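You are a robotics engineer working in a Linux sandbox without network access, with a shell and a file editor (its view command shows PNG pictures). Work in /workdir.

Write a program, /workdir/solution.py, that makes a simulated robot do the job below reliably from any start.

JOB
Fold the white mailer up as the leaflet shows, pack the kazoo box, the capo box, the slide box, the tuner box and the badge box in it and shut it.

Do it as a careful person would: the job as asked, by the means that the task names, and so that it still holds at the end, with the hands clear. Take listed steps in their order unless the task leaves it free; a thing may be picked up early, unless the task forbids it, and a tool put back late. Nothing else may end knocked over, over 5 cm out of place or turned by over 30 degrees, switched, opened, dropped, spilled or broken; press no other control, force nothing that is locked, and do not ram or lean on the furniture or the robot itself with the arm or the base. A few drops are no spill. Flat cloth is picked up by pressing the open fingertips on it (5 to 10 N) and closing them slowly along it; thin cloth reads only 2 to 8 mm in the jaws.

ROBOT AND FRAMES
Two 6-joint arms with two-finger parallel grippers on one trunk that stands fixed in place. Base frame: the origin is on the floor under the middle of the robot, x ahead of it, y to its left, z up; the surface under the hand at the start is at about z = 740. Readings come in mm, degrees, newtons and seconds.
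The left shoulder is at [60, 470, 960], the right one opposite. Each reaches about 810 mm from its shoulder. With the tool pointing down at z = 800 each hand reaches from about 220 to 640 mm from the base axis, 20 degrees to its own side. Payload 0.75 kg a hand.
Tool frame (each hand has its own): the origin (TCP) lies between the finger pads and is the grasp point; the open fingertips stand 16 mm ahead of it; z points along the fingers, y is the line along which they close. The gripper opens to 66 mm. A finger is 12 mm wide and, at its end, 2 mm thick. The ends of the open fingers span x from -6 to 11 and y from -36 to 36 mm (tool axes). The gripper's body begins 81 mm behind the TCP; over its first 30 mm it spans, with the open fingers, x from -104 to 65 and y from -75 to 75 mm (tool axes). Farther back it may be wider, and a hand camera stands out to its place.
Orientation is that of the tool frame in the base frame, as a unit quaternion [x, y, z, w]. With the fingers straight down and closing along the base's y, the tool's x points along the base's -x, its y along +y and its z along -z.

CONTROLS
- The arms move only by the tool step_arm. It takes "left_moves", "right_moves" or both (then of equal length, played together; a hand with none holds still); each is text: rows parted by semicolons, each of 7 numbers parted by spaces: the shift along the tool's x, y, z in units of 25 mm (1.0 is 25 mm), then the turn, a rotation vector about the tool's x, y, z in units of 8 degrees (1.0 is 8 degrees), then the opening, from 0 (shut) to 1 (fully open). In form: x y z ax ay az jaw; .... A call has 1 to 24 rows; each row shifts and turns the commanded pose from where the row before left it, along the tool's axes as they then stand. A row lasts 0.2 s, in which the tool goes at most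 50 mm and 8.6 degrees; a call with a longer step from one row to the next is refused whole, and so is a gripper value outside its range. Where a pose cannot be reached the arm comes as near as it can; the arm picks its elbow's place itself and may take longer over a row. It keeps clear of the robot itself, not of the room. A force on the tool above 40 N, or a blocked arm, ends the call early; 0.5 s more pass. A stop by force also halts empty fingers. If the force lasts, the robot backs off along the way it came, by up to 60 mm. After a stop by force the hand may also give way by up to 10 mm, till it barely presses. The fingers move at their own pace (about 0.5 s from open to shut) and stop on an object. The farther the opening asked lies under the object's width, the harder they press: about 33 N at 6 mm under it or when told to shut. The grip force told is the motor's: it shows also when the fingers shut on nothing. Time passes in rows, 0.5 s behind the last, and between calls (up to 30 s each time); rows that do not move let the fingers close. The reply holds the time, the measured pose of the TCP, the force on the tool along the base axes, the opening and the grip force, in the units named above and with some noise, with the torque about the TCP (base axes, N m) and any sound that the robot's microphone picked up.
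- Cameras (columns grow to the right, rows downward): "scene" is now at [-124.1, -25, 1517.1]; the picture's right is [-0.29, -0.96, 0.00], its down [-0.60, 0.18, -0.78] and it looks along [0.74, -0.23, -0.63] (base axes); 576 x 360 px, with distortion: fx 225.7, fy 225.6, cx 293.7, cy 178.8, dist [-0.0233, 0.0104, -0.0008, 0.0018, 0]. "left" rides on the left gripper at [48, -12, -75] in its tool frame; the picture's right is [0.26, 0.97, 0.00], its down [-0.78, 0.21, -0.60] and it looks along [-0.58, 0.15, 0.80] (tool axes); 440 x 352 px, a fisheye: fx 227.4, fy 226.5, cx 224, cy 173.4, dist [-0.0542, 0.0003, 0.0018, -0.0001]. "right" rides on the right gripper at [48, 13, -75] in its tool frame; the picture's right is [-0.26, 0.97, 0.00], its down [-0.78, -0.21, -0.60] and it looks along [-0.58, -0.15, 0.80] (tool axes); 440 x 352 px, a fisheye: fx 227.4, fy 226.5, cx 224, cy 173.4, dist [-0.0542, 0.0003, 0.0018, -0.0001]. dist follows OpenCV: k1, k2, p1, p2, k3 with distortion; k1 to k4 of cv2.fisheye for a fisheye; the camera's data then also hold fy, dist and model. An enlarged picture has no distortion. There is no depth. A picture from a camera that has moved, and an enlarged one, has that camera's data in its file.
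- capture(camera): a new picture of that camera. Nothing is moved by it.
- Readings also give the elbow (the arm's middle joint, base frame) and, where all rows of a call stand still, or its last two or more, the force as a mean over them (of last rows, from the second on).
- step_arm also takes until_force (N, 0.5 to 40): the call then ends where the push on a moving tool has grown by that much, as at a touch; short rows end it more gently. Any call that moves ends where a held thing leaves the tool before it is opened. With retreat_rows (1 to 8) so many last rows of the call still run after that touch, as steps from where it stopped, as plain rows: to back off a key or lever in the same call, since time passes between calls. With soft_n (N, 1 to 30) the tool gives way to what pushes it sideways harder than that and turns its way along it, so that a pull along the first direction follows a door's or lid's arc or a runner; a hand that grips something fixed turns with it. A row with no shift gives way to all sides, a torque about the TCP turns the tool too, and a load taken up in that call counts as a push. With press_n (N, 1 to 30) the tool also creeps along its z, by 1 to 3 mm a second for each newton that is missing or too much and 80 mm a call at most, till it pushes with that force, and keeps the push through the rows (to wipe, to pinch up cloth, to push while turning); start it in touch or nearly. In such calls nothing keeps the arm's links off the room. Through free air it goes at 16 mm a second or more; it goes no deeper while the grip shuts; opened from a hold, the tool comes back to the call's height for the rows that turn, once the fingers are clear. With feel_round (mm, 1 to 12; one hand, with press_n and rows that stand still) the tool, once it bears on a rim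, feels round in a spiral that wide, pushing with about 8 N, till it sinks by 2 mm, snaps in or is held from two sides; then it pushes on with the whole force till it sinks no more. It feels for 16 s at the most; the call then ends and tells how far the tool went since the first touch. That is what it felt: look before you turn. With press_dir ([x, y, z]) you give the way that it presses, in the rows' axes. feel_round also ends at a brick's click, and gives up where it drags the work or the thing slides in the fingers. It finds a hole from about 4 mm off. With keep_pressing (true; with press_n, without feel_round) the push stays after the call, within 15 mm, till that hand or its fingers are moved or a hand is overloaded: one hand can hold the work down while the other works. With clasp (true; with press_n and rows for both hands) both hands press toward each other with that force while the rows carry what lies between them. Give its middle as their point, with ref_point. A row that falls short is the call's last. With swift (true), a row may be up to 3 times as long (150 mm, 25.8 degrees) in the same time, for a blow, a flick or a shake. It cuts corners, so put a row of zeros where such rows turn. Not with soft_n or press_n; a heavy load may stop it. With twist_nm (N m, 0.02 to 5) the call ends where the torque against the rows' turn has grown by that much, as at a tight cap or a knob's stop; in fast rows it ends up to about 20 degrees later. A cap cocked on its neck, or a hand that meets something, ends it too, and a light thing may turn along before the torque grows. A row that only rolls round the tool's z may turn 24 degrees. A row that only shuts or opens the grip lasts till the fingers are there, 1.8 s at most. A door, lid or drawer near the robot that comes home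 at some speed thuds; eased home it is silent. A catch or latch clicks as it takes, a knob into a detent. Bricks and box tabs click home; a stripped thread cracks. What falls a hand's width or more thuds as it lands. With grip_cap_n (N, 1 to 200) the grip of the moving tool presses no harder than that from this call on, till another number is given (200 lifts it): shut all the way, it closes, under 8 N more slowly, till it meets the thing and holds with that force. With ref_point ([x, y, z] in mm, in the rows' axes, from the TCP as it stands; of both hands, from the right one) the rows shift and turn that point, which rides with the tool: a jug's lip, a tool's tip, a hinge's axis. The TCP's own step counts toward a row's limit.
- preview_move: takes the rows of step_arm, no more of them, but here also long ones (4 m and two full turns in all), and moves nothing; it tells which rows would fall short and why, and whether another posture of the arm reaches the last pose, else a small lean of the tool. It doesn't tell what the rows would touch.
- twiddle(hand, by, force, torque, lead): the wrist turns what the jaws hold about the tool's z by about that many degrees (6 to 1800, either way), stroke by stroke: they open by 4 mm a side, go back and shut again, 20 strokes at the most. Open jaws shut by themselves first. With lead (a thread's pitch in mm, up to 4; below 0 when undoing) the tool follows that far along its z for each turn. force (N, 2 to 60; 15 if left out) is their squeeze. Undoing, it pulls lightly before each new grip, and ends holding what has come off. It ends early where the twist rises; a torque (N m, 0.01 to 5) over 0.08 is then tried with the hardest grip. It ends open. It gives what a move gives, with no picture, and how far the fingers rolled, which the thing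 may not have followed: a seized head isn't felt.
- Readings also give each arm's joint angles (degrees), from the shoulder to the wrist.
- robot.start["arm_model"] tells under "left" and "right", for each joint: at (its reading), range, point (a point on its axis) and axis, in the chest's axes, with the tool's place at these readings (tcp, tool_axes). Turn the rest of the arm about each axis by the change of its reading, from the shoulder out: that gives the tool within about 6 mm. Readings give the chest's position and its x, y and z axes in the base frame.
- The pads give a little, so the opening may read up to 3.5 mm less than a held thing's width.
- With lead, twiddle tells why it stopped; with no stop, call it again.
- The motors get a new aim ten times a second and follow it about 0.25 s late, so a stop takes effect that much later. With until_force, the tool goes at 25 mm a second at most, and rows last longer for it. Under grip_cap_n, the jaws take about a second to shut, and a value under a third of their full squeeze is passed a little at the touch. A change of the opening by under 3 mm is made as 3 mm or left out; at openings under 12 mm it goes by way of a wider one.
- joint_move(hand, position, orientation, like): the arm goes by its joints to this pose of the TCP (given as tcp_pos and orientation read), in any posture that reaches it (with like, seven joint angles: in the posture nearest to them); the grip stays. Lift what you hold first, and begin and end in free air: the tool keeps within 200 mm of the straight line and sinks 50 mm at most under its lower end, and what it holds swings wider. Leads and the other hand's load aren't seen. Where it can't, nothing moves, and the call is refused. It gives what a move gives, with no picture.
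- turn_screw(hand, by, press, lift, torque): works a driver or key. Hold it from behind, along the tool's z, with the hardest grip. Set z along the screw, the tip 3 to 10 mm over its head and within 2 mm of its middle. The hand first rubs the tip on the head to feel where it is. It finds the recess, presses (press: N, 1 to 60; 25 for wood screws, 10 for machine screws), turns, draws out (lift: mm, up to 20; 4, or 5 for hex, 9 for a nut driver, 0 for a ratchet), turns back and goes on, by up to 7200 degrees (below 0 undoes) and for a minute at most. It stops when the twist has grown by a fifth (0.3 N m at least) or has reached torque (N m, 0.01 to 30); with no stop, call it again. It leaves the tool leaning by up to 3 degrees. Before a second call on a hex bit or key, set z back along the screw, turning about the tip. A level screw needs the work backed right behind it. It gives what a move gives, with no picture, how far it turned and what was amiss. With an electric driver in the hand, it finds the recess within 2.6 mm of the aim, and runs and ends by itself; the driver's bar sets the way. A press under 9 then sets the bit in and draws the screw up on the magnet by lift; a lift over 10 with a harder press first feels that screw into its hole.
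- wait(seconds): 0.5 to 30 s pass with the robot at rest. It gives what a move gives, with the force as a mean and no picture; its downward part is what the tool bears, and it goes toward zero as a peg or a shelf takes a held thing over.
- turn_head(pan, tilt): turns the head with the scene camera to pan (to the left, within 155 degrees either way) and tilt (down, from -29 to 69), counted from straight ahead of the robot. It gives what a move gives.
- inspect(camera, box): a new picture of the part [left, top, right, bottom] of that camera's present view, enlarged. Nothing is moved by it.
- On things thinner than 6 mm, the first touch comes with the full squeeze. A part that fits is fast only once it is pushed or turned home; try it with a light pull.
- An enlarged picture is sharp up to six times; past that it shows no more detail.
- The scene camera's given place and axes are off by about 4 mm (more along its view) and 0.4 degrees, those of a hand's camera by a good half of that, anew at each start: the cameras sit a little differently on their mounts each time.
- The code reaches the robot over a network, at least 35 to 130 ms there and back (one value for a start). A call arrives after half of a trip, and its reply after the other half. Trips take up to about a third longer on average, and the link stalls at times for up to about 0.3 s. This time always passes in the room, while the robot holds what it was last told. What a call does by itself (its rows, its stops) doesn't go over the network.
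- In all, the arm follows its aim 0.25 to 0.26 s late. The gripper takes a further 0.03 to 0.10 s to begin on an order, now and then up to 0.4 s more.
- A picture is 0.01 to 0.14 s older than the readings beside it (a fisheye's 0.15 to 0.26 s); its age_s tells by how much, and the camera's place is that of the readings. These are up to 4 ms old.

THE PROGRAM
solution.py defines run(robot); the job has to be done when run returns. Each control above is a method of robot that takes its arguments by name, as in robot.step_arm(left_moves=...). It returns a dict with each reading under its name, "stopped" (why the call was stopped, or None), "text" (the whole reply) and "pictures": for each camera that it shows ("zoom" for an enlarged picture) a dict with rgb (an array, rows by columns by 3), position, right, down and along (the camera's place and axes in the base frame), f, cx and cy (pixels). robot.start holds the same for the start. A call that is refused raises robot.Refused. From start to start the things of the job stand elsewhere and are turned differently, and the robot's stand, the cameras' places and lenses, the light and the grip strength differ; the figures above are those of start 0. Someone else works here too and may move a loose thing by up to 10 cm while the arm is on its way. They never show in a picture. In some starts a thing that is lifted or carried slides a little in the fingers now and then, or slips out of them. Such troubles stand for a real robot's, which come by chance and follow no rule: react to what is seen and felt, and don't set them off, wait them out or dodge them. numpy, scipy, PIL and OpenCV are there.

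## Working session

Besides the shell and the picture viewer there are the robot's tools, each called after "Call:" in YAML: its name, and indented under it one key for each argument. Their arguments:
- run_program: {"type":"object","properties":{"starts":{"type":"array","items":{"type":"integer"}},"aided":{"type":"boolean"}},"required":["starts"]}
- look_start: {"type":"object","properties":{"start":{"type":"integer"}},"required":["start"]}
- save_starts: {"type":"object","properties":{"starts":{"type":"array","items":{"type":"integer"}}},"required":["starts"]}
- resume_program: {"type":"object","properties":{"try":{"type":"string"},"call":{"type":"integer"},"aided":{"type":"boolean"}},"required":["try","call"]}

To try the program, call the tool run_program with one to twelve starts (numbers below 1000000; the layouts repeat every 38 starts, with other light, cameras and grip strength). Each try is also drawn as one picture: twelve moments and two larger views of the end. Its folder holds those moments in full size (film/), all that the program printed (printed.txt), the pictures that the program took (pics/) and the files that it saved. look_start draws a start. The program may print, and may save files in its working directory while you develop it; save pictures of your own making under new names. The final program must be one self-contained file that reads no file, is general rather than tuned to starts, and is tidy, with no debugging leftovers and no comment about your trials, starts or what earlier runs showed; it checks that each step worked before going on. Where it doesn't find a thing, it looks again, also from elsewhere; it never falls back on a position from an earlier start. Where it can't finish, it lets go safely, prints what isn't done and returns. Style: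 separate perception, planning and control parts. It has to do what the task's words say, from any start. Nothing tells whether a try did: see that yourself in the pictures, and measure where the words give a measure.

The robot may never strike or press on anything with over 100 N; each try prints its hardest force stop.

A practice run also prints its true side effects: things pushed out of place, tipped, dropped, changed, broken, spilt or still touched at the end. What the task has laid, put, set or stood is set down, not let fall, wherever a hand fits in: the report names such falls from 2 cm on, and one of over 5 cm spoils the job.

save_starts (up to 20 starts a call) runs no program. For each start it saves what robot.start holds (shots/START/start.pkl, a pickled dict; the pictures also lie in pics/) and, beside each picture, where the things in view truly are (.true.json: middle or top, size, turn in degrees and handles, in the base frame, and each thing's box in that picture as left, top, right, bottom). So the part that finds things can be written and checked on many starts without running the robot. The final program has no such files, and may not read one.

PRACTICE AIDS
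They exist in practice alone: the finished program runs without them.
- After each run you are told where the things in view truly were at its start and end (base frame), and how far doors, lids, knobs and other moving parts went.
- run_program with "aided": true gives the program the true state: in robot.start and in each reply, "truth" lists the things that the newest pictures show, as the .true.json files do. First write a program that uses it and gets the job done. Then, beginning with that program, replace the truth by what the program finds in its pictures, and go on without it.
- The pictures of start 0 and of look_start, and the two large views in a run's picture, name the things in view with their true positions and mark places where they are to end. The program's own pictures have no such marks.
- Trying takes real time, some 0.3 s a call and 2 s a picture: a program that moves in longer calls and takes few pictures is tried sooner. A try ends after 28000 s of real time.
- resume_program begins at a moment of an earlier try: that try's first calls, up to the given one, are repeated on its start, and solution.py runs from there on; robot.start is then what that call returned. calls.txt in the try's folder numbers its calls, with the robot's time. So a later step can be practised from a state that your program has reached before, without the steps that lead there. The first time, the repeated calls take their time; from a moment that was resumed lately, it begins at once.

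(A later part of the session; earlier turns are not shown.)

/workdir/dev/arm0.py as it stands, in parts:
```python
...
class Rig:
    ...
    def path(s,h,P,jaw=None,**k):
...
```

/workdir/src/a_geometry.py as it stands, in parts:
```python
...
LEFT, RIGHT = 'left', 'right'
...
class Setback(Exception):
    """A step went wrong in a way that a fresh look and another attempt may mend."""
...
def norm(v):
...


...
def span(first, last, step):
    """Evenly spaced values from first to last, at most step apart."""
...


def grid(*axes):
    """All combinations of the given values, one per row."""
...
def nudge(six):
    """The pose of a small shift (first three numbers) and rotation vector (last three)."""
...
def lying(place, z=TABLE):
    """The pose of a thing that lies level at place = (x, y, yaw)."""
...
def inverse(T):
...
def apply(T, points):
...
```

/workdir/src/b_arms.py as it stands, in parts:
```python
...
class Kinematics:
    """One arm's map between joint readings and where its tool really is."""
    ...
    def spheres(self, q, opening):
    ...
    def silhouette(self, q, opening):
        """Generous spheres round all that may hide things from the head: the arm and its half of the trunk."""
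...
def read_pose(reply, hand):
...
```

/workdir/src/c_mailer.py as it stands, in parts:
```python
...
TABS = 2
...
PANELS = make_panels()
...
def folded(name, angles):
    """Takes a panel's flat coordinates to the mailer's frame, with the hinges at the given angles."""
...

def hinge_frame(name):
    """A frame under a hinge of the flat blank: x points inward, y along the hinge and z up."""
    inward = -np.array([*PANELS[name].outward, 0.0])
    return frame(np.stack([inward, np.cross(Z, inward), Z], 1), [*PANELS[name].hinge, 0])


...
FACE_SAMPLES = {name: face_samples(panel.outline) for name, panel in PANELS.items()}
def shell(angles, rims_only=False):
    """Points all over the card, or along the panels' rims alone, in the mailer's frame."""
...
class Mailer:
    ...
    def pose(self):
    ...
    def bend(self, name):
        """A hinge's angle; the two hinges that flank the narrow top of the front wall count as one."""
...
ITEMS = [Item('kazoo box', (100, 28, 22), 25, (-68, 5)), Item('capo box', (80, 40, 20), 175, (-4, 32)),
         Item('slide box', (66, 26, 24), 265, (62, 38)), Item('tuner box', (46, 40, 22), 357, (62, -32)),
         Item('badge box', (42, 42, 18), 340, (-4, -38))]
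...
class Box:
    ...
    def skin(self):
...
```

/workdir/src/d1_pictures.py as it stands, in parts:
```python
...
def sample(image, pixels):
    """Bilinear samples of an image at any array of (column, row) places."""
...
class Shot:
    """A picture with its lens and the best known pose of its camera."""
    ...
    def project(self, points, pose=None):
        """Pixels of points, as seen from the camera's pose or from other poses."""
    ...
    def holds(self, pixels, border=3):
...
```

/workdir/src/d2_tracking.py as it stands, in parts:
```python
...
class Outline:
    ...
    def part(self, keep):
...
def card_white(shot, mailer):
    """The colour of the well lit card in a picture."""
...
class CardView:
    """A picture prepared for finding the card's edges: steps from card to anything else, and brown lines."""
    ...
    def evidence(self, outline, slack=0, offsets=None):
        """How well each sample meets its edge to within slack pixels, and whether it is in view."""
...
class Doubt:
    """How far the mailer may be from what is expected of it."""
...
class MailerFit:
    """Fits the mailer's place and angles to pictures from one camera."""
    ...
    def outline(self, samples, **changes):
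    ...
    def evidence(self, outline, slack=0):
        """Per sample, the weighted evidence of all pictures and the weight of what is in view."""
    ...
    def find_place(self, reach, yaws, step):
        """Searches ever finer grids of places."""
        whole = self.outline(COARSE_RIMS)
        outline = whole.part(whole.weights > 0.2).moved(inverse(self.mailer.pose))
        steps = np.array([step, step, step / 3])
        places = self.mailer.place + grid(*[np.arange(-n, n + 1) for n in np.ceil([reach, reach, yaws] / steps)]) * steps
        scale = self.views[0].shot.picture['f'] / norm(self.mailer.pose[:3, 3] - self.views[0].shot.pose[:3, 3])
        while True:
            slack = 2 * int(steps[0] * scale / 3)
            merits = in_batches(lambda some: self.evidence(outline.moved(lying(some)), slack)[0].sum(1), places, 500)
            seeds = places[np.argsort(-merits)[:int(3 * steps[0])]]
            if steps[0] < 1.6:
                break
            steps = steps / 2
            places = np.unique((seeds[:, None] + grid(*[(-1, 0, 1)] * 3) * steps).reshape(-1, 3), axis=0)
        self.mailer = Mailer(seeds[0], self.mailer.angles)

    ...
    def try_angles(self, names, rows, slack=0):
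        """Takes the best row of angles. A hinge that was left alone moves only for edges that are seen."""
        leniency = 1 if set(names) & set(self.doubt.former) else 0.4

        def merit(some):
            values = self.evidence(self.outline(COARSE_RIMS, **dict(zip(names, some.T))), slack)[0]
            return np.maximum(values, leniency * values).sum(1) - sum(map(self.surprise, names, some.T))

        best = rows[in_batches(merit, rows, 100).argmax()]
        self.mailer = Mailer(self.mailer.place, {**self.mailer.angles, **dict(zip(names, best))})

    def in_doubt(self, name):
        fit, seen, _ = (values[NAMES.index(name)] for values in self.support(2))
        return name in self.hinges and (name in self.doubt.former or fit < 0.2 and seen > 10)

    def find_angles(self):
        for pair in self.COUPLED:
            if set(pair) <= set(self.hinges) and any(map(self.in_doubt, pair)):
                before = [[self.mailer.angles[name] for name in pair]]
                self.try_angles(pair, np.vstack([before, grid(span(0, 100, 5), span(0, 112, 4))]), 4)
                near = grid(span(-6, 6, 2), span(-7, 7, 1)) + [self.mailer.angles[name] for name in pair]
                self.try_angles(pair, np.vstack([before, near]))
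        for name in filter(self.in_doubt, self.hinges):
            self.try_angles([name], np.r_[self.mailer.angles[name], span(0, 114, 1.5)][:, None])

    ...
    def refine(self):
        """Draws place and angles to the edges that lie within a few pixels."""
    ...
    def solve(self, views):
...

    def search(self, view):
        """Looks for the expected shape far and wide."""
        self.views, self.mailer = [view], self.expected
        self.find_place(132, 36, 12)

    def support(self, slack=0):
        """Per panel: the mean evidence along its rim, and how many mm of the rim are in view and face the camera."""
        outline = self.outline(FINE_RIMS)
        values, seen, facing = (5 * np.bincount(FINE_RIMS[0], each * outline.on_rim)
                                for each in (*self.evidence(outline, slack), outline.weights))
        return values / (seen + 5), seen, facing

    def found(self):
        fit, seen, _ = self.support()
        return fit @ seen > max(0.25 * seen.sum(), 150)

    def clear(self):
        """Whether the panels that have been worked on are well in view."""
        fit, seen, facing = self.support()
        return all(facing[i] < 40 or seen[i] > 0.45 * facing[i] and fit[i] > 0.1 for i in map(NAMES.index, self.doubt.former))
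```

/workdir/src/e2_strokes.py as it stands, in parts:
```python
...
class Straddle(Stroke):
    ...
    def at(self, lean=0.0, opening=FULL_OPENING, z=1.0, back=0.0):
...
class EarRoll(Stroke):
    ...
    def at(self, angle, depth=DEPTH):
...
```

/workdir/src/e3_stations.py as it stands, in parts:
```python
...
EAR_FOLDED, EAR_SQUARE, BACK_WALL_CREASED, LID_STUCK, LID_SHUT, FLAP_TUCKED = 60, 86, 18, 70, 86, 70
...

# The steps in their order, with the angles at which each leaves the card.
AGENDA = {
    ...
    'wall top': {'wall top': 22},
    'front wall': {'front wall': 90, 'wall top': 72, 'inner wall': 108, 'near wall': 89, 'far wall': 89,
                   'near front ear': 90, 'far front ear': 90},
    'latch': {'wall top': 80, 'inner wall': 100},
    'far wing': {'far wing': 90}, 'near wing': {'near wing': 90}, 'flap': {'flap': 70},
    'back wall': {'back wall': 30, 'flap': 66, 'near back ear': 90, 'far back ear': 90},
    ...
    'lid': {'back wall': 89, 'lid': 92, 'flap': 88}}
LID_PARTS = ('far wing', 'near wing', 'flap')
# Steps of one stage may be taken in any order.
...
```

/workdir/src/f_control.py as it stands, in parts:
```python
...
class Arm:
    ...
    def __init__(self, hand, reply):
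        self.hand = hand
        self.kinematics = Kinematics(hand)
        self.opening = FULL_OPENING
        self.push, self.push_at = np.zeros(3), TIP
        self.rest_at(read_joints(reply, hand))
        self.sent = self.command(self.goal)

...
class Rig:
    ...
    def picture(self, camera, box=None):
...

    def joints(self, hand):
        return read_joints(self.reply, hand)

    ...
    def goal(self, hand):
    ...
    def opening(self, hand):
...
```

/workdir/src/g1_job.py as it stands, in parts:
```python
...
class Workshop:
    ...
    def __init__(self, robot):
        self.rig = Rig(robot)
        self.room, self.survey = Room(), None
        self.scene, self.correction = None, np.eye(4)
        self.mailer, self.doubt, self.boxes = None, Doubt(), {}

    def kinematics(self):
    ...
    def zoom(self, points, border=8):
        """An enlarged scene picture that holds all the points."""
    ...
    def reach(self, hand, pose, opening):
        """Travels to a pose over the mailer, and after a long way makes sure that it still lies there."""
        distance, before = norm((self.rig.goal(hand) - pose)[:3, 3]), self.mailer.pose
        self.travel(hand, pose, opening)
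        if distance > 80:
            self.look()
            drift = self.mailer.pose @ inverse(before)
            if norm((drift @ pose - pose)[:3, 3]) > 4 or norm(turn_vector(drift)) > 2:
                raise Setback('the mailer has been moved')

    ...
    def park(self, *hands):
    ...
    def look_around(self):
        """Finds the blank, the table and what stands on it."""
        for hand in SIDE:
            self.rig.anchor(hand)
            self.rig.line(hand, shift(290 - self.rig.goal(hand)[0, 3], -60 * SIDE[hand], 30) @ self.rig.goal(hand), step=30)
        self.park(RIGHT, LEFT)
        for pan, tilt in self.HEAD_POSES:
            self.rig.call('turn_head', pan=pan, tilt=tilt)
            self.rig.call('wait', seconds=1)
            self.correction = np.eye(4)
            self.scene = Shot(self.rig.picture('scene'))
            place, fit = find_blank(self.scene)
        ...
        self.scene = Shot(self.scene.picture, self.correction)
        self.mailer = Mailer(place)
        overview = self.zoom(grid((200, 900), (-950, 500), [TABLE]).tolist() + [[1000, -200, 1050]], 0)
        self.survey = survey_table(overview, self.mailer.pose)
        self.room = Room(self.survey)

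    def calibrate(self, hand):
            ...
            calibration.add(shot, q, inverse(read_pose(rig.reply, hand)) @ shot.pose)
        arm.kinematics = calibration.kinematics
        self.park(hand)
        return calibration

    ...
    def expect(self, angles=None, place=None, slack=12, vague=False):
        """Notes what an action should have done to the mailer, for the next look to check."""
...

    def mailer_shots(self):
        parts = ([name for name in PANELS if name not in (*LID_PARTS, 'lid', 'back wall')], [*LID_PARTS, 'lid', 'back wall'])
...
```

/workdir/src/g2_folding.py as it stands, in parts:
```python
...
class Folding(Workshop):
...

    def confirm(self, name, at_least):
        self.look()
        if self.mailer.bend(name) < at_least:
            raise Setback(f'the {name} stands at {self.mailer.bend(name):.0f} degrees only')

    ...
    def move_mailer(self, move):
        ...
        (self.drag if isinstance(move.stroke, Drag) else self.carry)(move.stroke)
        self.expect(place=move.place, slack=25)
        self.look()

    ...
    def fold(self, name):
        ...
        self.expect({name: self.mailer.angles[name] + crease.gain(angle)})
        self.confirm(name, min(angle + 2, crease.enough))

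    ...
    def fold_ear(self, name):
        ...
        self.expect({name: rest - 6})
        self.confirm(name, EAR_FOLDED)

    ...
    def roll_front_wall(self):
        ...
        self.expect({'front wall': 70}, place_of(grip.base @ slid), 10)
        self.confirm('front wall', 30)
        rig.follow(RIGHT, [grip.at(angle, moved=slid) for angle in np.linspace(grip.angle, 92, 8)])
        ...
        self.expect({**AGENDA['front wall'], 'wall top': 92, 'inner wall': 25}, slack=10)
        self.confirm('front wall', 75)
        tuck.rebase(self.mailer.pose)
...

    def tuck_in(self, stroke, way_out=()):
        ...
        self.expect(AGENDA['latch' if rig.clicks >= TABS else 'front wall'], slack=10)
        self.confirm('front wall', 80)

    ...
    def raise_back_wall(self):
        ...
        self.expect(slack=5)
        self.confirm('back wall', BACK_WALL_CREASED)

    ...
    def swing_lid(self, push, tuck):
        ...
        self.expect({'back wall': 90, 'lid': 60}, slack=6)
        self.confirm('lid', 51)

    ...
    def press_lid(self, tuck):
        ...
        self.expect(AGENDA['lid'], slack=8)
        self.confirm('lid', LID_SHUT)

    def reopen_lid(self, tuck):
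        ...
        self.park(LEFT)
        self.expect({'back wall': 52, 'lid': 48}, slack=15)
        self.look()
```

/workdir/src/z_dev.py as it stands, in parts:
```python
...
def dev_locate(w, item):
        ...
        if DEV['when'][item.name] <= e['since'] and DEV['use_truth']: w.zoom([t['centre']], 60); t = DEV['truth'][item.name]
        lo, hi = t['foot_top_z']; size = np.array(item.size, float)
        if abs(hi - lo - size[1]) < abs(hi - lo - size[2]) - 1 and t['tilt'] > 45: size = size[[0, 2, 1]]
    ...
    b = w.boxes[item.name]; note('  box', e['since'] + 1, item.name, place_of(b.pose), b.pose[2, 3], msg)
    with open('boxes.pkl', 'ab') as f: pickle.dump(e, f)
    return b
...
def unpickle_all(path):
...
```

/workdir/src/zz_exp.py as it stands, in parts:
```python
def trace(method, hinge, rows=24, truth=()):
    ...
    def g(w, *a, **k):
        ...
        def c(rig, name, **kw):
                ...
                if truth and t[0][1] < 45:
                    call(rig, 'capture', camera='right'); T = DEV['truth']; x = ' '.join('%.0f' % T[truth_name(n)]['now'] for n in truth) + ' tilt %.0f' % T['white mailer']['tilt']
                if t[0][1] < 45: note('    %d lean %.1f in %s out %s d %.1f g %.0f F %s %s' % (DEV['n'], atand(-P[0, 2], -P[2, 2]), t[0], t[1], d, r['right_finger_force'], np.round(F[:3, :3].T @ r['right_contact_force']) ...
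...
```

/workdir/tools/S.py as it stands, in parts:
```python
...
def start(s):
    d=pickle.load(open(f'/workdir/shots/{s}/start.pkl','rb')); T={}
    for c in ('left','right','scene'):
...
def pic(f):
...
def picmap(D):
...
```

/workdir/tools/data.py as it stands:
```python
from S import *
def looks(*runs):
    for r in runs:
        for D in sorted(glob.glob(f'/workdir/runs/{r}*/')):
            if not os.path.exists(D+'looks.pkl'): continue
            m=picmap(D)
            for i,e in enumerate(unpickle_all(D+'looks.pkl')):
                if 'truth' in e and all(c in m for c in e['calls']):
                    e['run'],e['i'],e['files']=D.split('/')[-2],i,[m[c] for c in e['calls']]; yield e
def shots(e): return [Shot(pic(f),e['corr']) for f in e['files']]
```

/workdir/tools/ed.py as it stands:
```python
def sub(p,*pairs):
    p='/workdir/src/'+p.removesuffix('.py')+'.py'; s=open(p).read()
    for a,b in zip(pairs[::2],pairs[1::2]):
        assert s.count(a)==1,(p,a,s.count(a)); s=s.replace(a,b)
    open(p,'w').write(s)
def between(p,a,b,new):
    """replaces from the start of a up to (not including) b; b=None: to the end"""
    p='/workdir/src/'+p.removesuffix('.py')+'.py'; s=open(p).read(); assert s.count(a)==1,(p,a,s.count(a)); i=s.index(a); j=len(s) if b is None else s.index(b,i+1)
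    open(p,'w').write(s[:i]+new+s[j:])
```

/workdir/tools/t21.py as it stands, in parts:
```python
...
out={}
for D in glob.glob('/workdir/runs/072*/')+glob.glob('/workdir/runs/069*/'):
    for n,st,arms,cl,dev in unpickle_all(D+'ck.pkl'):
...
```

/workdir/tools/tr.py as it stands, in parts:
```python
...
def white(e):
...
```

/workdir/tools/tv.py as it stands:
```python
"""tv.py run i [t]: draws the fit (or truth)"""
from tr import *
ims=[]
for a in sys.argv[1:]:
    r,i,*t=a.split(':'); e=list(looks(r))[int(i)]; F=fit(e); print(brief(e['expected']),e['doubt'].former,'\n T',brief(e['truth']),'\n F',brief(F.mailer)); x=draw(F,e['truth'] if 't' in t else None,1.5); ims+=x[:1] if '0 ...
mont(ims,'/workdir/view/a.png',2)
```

```bash
cd /workdir/tools; export OMP_NUM_THREADS=1; python3 tv.py 072_start21:6:0 063_start0:14:0 063_start24:51:0 069_start24:37:1 069_start24:43:0 069_start24:29:0
```

```text
(340,-338,154.8) fw=60 {} 
 T (297,-316,156.4) fw=76 
 F (296,-315,156.4) fw=60
(463,-376,194.9) fw=71 {'far wall': 58.6} 
 T (460,-377,195.0) fw=81 ffe=-11 fbe=-11 
 F (461,-377,195.1) fbe=3
(408,-185,187.3) FW=90 wt=72 iw=108 nw=89 nfe=90 nbe=58 fw=89 ffe=90 fbe=79 {'front wall': 85.5, 'wall top': 70.7, 'inner wall': 48.8, 'near wall': 87.1, 'far wall': 87.1, 'near front ear': 89.1, 'far front ear': 89.1} 
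 T (419,-175,188.0) FW=86 wt=59 iw=79 nw=88 nfe=89 nbe=58 fw=88 ffe=89 fbe=79 
 F (443,-189,185.8) FW=79 wt=75 iw=112 nw=87 nfe=85 nbe=48 fw=5 ffe=90 fbe=58
(372,-99,190.8) FW=90 wt=80 iw=100 bw=89 l=92 fl=88 nw=89 nwg=87 nfe=90 nbe=103 fw=89 fwg=93 ffe=90 fbe=115 {'back wall': 90.7, 'lid': 65.9, 'flap': 73.0} 
 T (378,-107,192.9) FW=90 wt=79 iw=100 bw=52 l=52 fl=42 nw=89 nwg=87 nfe=90 nbe=88 fw=89 fwg=93 ffe=90 fbe=89 
 F (378,-107,193.0) FW=90 wt=80 iw=100 bw=101 l=81 fl=89 nw=89 nwg=87 nfe=90 nbe=104 fw=89 fwg=93 ffe=90 fbe=89
(380,-105,195.5) FW=90 wt=79 iw=100 bw=2 l=52 fl=58 nw=89 nwg=86 nfe=90 nbe=88 fw=89 fwg=92 ffe=90 fbe=89 {} 
 T (380,-105,195.4) FW=90 wt=79 iw=100 bw=10 l=52 fl=58 nw=89 nwg=86 nfe=90 nbe=88 fw=89 fwg=92 ffe=90 fbe=89 
 F (378,-97,197.5) FW=90 wt=79 iw=100 bw=2 l=53 fl=58 nw=89 nwg=86 nfe=90 nbe=88 fw=89 fwg=92 ffe=90 fbe=89
(405,-147,181.7) FW=90 wt=80 iw=99 bw=30 fl=67 nw=89 nwg=87 nfe=90 nbe=88 fw=89 fwg=93 ffe=90 fbe=89 {} 
 T (371,7,202.0) FW=90 wt=80 iw=99 bw=61 fl=67 nw=89 nwg=87 nfe=90 nbe=88 fw=89 fwg=93 ffe=90 fbe=89 
 F (368,10,204.8) FW=90 wt=80 iw=99 bw=28 l=7 fl=67 nw=89 nwg=87 nfe=90 nbe=88 fw=89 fwg=93 ffe=90 fbe=80
```

View /workdir/view/a.png

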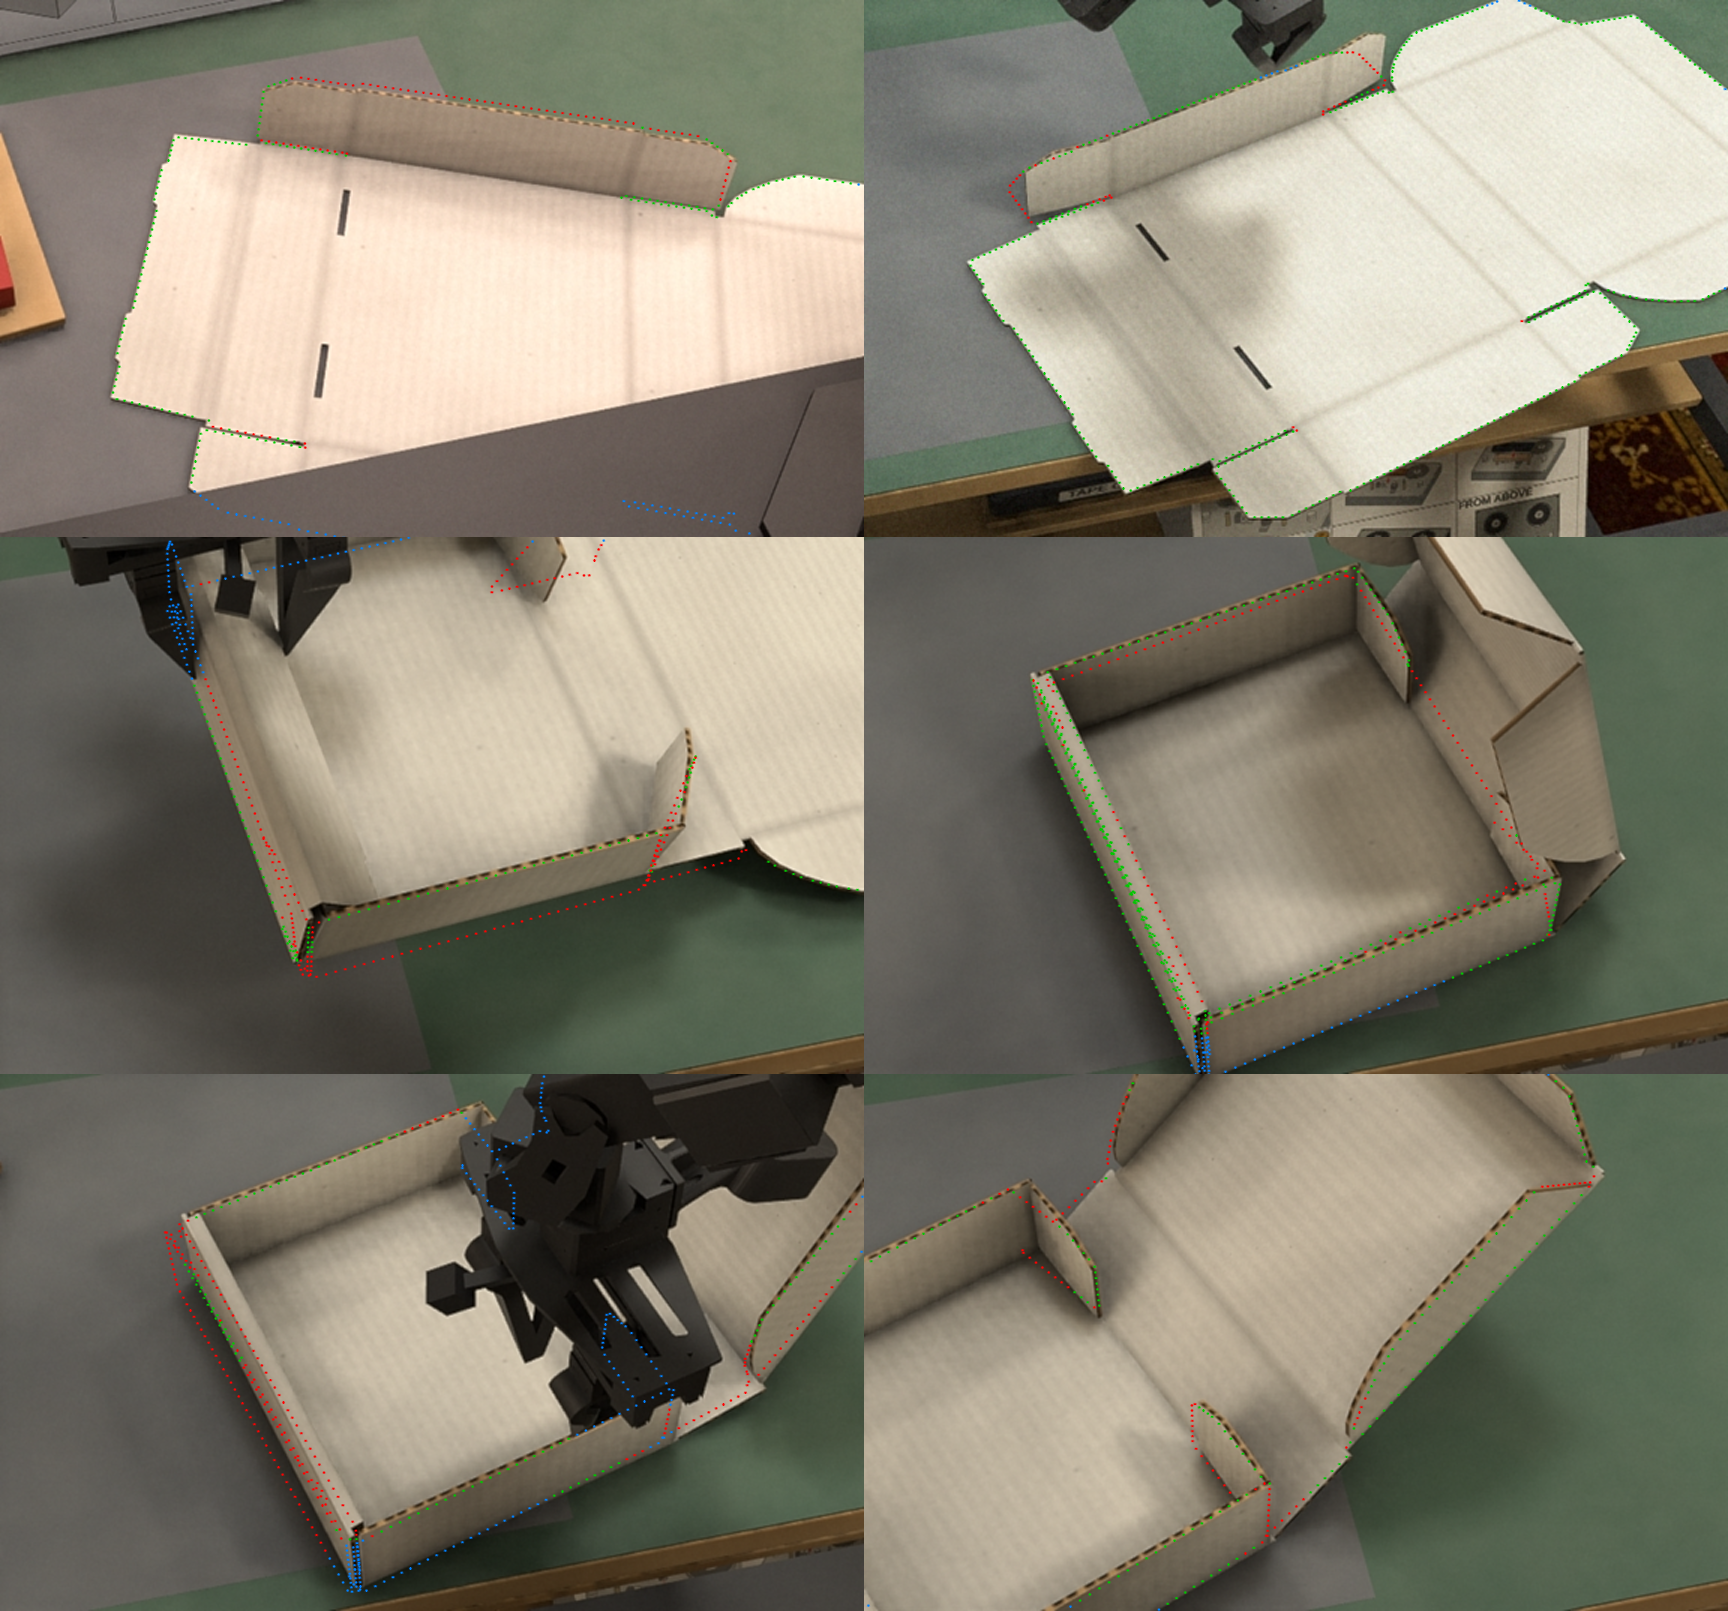

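```bash
cd /workdir/tools; export OMP_NUM_THREADS=1; python3 - <<'E'
from ed import *
sub('c_mailer','def hinge_frame(name):','''def lineage(name):
    """A panel and the panels that carry it."""
    return [name] + lineage(PANELS[name].parent) if name else []


def hinge_frame(name):''')
sub('d2_tracking',"""        whole = self.outline(COARSE_RIMS)
""","""        whole = self.outline(COARSE_RIMS)
        floppy = {*self.doubt.former, *(name for name in ('back wall', 'lid') if self.mailer.angles[name] > 5)}
        whole.weights *= np.array([0.4 if floppy & set(lineage(name)) else 1 for name in NAMES])[COARSE_RIMS[0]]
""","whole.part(whole.weights > 0.2)","whole.part(whole.weights > 0.1)",
"self.support(2))","self.support())","fit < 0.2 and seen > 10","fit < 0.15 and seen > 10",
"def support(self, slack=0):","def support(self):","(*self.evidence(outline, slack), outline.weights)","(*self.evidence(outline), outline.weights)",
"span(0, 114, 1.5)","span(-21 if name.endswith('ear') else 0, 120, 1.5)",
"""        leniency = 1 if set(names) & set(self.doubt.former) else 0.4
""","""        leniency = 1 if set(names) & set(self.doubt.former) else 0.4
        shares = np.array([0.5 if name.endswith('ear') and name not in names else 1 for name in NAMES])[COARSE_RIMS[0]]
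""","np.maximum(values, leniency * values).sum(1)","np.maximum(values, leniency * values) @ shares",
"""    def search(self, view):""","""    def solve_angles(self, view):
        self.views = [view]
        self.find_angles()
        self.refine()
        self.refine()

    def search(self, view):""",
"""    def found(self):""","""    def framed(self):
        points = apply(self.mailer.pose, shell(self.mailer.angles, rims_only=True))
        return np.any([view.shot.holds(view.shot.project(points)) for view in self.views], 0).mean() > 0.85

    def found(self):""")
sub('f_control',"""        self.kinematics = Kinematics(hand)
""","""        self.kinematics, self.camera_seat = Kinematics(hand), np.eye(4)
""","""    def joints(self, hand):""","""    def hand_shot(self, hand):
        \"\"\"A picture from a hand's camera, with the camera's pose as calibrated.\"\"\"
        shot = Shot(self.picture(hand))
        shot.pose = self.pose(hand) @ inverse(read_pose(self.reply, hand)) @ shot.pose @ self.arms[hand].camera_seat
        return shot

    def joints(self, hand):""")
between('g1_job','    def mailer_shots(self):',None,'''    def view(self, shot):
        """A scene picture prepared for fitting, with the robot masked."""
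        parts = [arm.kinematics.silhouette(self.rig.joints(hand), self.rig.opening(hand)) for hand, arm in self.rig.arms.items()]
        return CardView(shot, self.white, [np.concatenate(each) for each in zip(*parts)])

    def mailer_shots(self, mailer):
        """A picture of the tray and one of the lid, wide enough for panels that have not gone where they should."""
        states = [{**mailer.angles, **changes} for changes in
                  ({}, self.doubt.former, {name: mailer.angles[name] / 2 for name in self.doubt.former})]
        parts = [[name for name in PANELS if ('back wall' in lineage(name)) == of_lid] for of_lid in (False, True)]
        return [self.zoom(np.vstack([apply(mailer.pose @ folded(name, angles), FACE_SAMPLES[name])
                                     for name in names for angles in states]), 4) for names in parts]

    def look(self):
        """Updates the mailer from pictures. Tells whether they showed well what has been worked on."""
        fit = MailerFit(self.mailer, self.doubt, LATCHED if self.rig.clicks >= TABS else ())
        fit.solve([self.view(shot) for shot in self.mailer_shots(fit.mailer)])
        found = fit.found()
        if not found:
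            fit.search(self.view(self.zoom(apply(self.mailer.pose, shell(self.mailer.angles, rims_only=True)), 26)))
        if not found or not fit.framed():
            fit.solve([self.view(shot) for shot in self.mailer_shots(fit.mailer)])
        if not fit.found():
            raise Setback('the mailer is not to be seen')
        self.mailer, clear = fit.mailer, fit.clear()
        self.doubt = Doubt(former={} if clear else self.doubt.former)
        return clear

    def look_well(self):
        """Looks with empty hands, which get out of the way if they hide too much."""
        with contextlib.suppress(Setback):
            if self.look():
                return
        self.park(LEFT, RIGHT)
        self.look()
        self.doubt = Doubt()

    def look_from_hand(self, name, former):
        """Measures one hinge from above, for a panel whose edge rises along the head's line of sight."""
        shot, arm = self.rig.hand_shot(RIGHT), self.rig.arms[RIGHT]
        centres, radii = arm.kinematics.spheres(self.rig.joints(RIGHT), self.rig.opening(RIGHT))
        fit = MailerFit(self.mailer, Doubt(former={name: former}), set(NAMES) - {name})
        fit.solve_angles(CardView(shot, card_white(shot, self.mailer), (centres[:8], radii[:8] + 8)))
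        fits, seen, _ = (values[NAMES.index(name)] for values in fit.support())
        if fits > 0.3 and seen > 40:
            self.mailer = Mailer(self.mailer.place, fit.mailer.angles)
''')
sub('g1_job',"self.scene, self.correction = None, np.eye(4)","self.scene, self.correction, self.white = None, np.eye(4), None",
"        self.mailer = Mailer(place)\n","        self.mailer = Mailer(place)\n        self.white = card_white(self.scene, self.mailer)\n",
"        arm.kinematics = calibration.kinematics\n","        arm.kinematics, arm.camera_seat = calibration.kinematics, nudge(calibration.x[9:15])\n")
sub('e3_stations',"LID_PARTS = (","LATCHED = ('front wall', 'wall top', 'inner wall', 'near wall', 'far wall', 'near front ear', 'far front ear')\nLID_PARTS = (")
sub('g2_folding','''    def confirm(self, name, at_least):
        self.look()
        if self.mailer.bend(name) < at_least:
''','''    def confirm(self, name, at_least):
        if self.mailer.bend(name) < at_least:
''',"""        self.expect(place=move.place, slack=25)
        self.look()""","""        self.expect(place=move.place, slack=25)
        self.look_well()""",
"""        self.confirm(name, min(angle + 2, crease.enough))""","""        self.look_well()
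        if name.startswith('far') and norm((rig.goal(RIGHT) - stroke.at())[:3, 3]) < 130:
            self.look_from_hand(name, angle)
        self.confirm(name, min(angle + 2, crease.enough))""",
"        self.confirm(name, EAR_FOLDED)","        self.look_well()\n        self.confirm(name, EAR_FOLDED)",
"        self.confirm('front wall', 30)","        self.look()\n        self.confirm('front wall', 30)",
"        self.confirm('front wall', 75)","        self.look()\n        self.confirm('front wall', 75)",
"        self.confirm('front wall', 80)","        self.look_well()\n        self.confirm('front wall', 80)",
"        self.confirm('back wall', BACK","        self.look_well()\n        self.confirm('back wall', BACK",
"        self.confirm('lid', 51)","        self.look()\n        self.confirm('lid', 51)",
"        self.confirm('lid', LID_SHUT)","        self.look_well()\n        self.confirm('lid', LID_SHUT)",
"""slack=15)
        self.look()""","""slack=15)
        self.look_well()""")
E
python3 tr.py 072,069,078,079,080,081 3 1; grep -n "^class Packing" -A22 ../src/e2_strokes.py; cat ../src/e4_packing.py
```

```text
153 t 1.1 place med [ 0.77 -0.25 -0.01] p90 [1.35 1.09 0.29] max [2.   1.51 0.6 ]
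FW 0.0/0.4/4 wt 0.0/0.9/3 bw 0.2/1.1/4 l -0.0/1.6/4 fl -0.5/2.6/3 nw 0.0/0.5/4 nwg 0.2/0.6/3 nfe 0.0/0.2/0 nbe -0.4/1.8/8 fw 0.0/1.5/27 fwg -0.1/0.6/4 ffe 0.0/0.4/23 fbe -0.4/1.2/6
072 0 37 [ 0.7 -0.4 -0.1] Q 0.58 L 1774 ffe90>99(-0.2,59)  U
072 11 36 [-2.  -1.1  0.1] Q 0.47 L 1865 ffe90>113(-0.4,77)  U
072 21 3 [0.4 0.1 0.1] Q 0.74 L 1455 fw28>55(0.8,184)*  
072 21 15 [ 1.   0.  -0.3] Q 0.78 L 1330 wt0>7(0.0,0)  
072 21 30 [-1.4 -0.6  0.3] Q 0.53 L 1844 ffe90>111(-0.4,96)  
bad 5 flags 0:37U 11:36U 21:6W 24:2U 24:29W
391:class Packing(Stroke):
392-    """Stands for putting things anywhere in the tray."""
393-
394-    def keys(self):
395-        return [self.base @ pointing(np.array([x, y, z]), -Z, self.variant * X)
396-                for x, y in ((-68, 5), (62, -32), (62, 38)) for z in (9, 85)]
# ======================================================================================================
# Planning: bringing a box to its slot
# ======================================================================================================

CARRY_HEIGHT, FINGER_PLAY = 72.0, 18.0
RELAY_PLACES = grid(span(240, 540, 25), span(-150, 250, 25), span(0, 330, 30))


@dataclass
class Transfer:
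    hand: str
    grasp: np.ndarray       # the tool's pose in the box's frame
    width: float
    goal: np.ndarray        # the box's pose at the end
    into_tray: bool


def grasps_of(size):
    """Tool poses in a box's frame, with the width between the fingers and the lean of the hand."""
    options = [(along, across, lean, sign) for along, across in ((X, Y), (Y, X)) if across @ size < FULL_OPENING - FINGER_PLAY
               for lean in (0, 12, -12, 24, -24, 35, -35, 45, -45, 54, -54) for sign in (1, -1)]
    poses = [pointing(along * (8 * sind(lean) - along @ size * np.trunc(lean / 34) * 0.2) + (5.5 + 4 * abs(sind(lean))) * Z,
                      leaning(lean, along), sign * across)
             for along, across, lean, sign in options]
    return np.array(poses), np.array([option[1] @ size for option in options]), np.array([option[2] for option in options])


def slot_poses(item, mailer):
    """The ways in which a box may lie in its slot."""
    turns = (90, 270, 0, 180) if item.size[0] - item.size[1] < 8 else (90, 270)
    return mailer.pose @ lying([(*item.slot, yaw) for yaw in turns], CARD)


class TransferPlanner:
    """Finds a hand that can take a box to its slot, or else to a place from which the other hand can."""
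    GOOD = 7.0

    def __init__(self, arms, room, survey, mailer, box, others):
        self.arms, self.room, self.survey, self.mailer, self.box = arms, room, survey, mailer, box
        self.grasps, self.widths, self.leans = grasps_of(box.size)
        self.obstacles = cKDTree(np.vstack([apply(mailer.pose, shell(mailer.angles))] + [other.skin() for other in others]))

    def merits(self, hand, boxes):
        """How well a hand gets at boxes that lie at these poses, for each of them and each grasp."""
        poses = boxes[:, None] @ self.grasps
        paths = np.stack([poses, shift(z=CARRY_HEIGHT / 2) @ poses, shift(z=CARRY_HEIGHT) @ poses], 2)
        merits = np.minimum(joint_leeway(joint_path(self.arms[hand], paths)).min(2), AMPLE)
        for width in set(self.widths):
            some = (merits > -3) & (self.widths == width)
            body = apply(poses[some], HAND_SPHERES[:, :3])
            body = np.minimum(self.room.clearance(body), body[..., 2] - TABLE) - HAND_SPHERES[:, 3]
            spheres = np.vstack([HAND_SPHERES, finger_spheres(width + FINGER_PLAY)])
            free = self.obstacles.query(apply(paths[some], spheres[:, :3]), distance_upper_bound=60)[0] - spheres[:, 3]
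            merits[some] = np.minimum(merits[some], np.minimum(body.min(1) / 2, free.min((1, 2)) + 4))
        return merits - 0.06 * np.abs(self.leans)

    def relay_poses(self):
        """Free places on the table and on the board."""
        rim = apply(lying(RELAY_PLACES), grid((-0.5, 0, 0.5), (-0.5, 0.5), [0]) * (self.box.size + 24))
        rows, columns = np.moveaxis(np.rint(map_cells(rim)).astype(int), -1, 0)
        on_board = self.survey.board[rows, columns].all(1)
        on_table = (self.room.clearance(rim + 3 * Z).min(1) > 0) & (self.room.inset(rim).min(1) > 10)
        under_card = map_mask(cv2.convexHull(apply(self.mailer.pose, shell(self.mailer.angles))[:, :2].astype(np.float32))[:, 0])
        free = (on_board | on_table) & ~under_card[rows, columns].any(1) & (self.obstacles.query(rim + 18 * Z)[0].min(1) > 18)
        return lying(RELAY_PLACES[free], TABLE + BOARD_HEIGHT * on_board[free, None])

    def plan(self):
        slots, relays = slot_poses(self.box.item, self.mailer), self.relay_poses()
        taking = {hand: self.merits(hand, self.box.pose[None]) for hand in SIDE}
        putting = {hand: self.merits(hand, slots) for hand in SIDE}
        options = [(np.minimum(taking[hand], putting[hand]), hand, slots) for hand in SIDE]
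        if max(merits.max() for merits, _, _ in options) < self.GOOD and len(relays):
            at_relay = {hand: self.merits(hand, relays) for hand in SIDE}
            onward = np.max([np.minimum(at_relay[hand], putting[hand].max(0)).max(1) for hand in SIDE], 0)
            detour = norm((relays - self.box.pose)[:, :3, 3]) / 200 + norm(turn_vector(relays @ inverse(self.box.pose))) / 200
            options += [(np.minimum(np.minimum(taking[hand], at_relay[hand]), onward[:, None]) - 3 - detour[:, None], hand, relays)
                        for hand in SIDE]
        merits, hand, goals = max(options, key=lambda option: option[0].max())
        if merits.max() < -11:
            raise Setback(f'the {self.box.item.name} is out of reach')
        goal, grasp = np.unravel_index(merits.argmax(), merits.shape)
        return Transfer(hand, self.grasps[grasp], self.widths[grasp], goals[goal], goals is slots)
```

```bash
cd /workdir/tools; python3 - <<'E'
from ed import *
sub('e3_stations',"""    'latch': {'wall top': 80, 'inner wall': 100},
""","""    'latch': LATCHED,
""","""    'front wall': {'front wall': 90, 'wall top': 72, 'inner wall': 108, 'near wall': 89, 'far wall': 89,
                   'near front ear': 90, 'far front ear': 90},
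""","""    'front wall': {**LATCHED, 'wall top': 72, 'inner wall': 108},
""","LATCHED = ('front wall', 'wall top', 'inner wall', 'near wall', 'far wall', 'near front ear', 'far front ear')\n","",
"# The steps in their order","""LATCHED = {'front wall': 90, 'wall top': 80, 'inner wall': 100, 'near wall': 89, 'far wall': 89,
           'near front ear': 90, 'far front ear': 90}
# The steps in their order""")
sub('d2_tracking',"""        return all(facing[i] < 40 or seen[i] > 0.45 * facing[i] and fit[i] > 0.1 for i in map(NAMES.index, self.doubt.former))
""","""        good = (facing < 40) | (seen > 0.45 * facing) & (fit > 0.1)
        return all(good[NAMES.index(name)] for name in self.hinges if name in self.doubt.former)
""")
E
ls ../shots | wc -l; cat > t24.py <<'E'
from S import *
COL=[(0,140,255),(200,200,0),(255,60,160),(0,0,255),(200,160,255)]
out=np.zeros((500,1500,3),np.uint8)
def put(c,col,j,W):
    t=np.log(c/W+.03); u=np.clip((t[:,0]-t[:,1]+1.9)*125,0,499).astype(int)+500*j; v=np.clip(250-(t[:,1]-t[:,2])*160,0,499).astype(int); out[v,u]=col
def faces(s,t,size):
    P=lying([*t['centre'][:2],t['yaw']],t['foot_top_z'][0]); pts=grid(*[span(-a/2+3,a/2-3,2) for a in size[:2]],[size[2]]); p=s.project(apply(P,pts)); return sample(s.rgb,p[s.holds(p)])
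for D in glob.glob('/workdir/runs/072*/')+glob.glob('/workdir/runs/06[59]*/'):
    if not os.path.exists(D+'boxes.pkl'): continue
    m=picmap(D); s0=D.split('start')[1][:-1]; import tr; W=tr.white({'run':'x_start'+s0})
    for e in unpickle_all(D+'boxes.pkl'):
        s=Shot(pic(m[e['until']]),e['corr']) if e['until'] in m else None
        if s is None or 'truth' not in e: continue
        b=e['truth']; k=[i.name for i in ITEMS].index(e['item']); h=cv2.convexHull(s.project(b.skin()).astype('i4')); M=cv2.erode(cv2.fillPoly(np.zeros(s.rgb.shape[:2],'u1'),[h],1),np.ones((7,7)))>0
        im=cv2.GaussianBlur(s.rgb,(0,0),1); put(im[M][::23],COL[k],0,W); put(im[::9,::9].reshape(-1,3),(130,130,130),2,W)
for n in os.listdir('/workdir/shots'):
    d,T=start(n); s=Shot(d['pictures']['scene']); m=T['white mailer']; W=card_white(s,Mailer(np.array([*m['centre'][:2],m['yaw']])))
    for k,i in enumerate(ITEMS):
        if i.name in T: put(faces(s,T[i.name],i.size)[::5],COL[k],1,W)
for j in range(3):
    for a in (-1,-.5,0,.5,1,1.5): out[:,int((a+1.9)*125)+500*j]|=60; out[int(250-a*160),:]|=60
cv2.imwrite('/workdir/view/a.png',out)
E
python3 t24.py
```

```text
38
```

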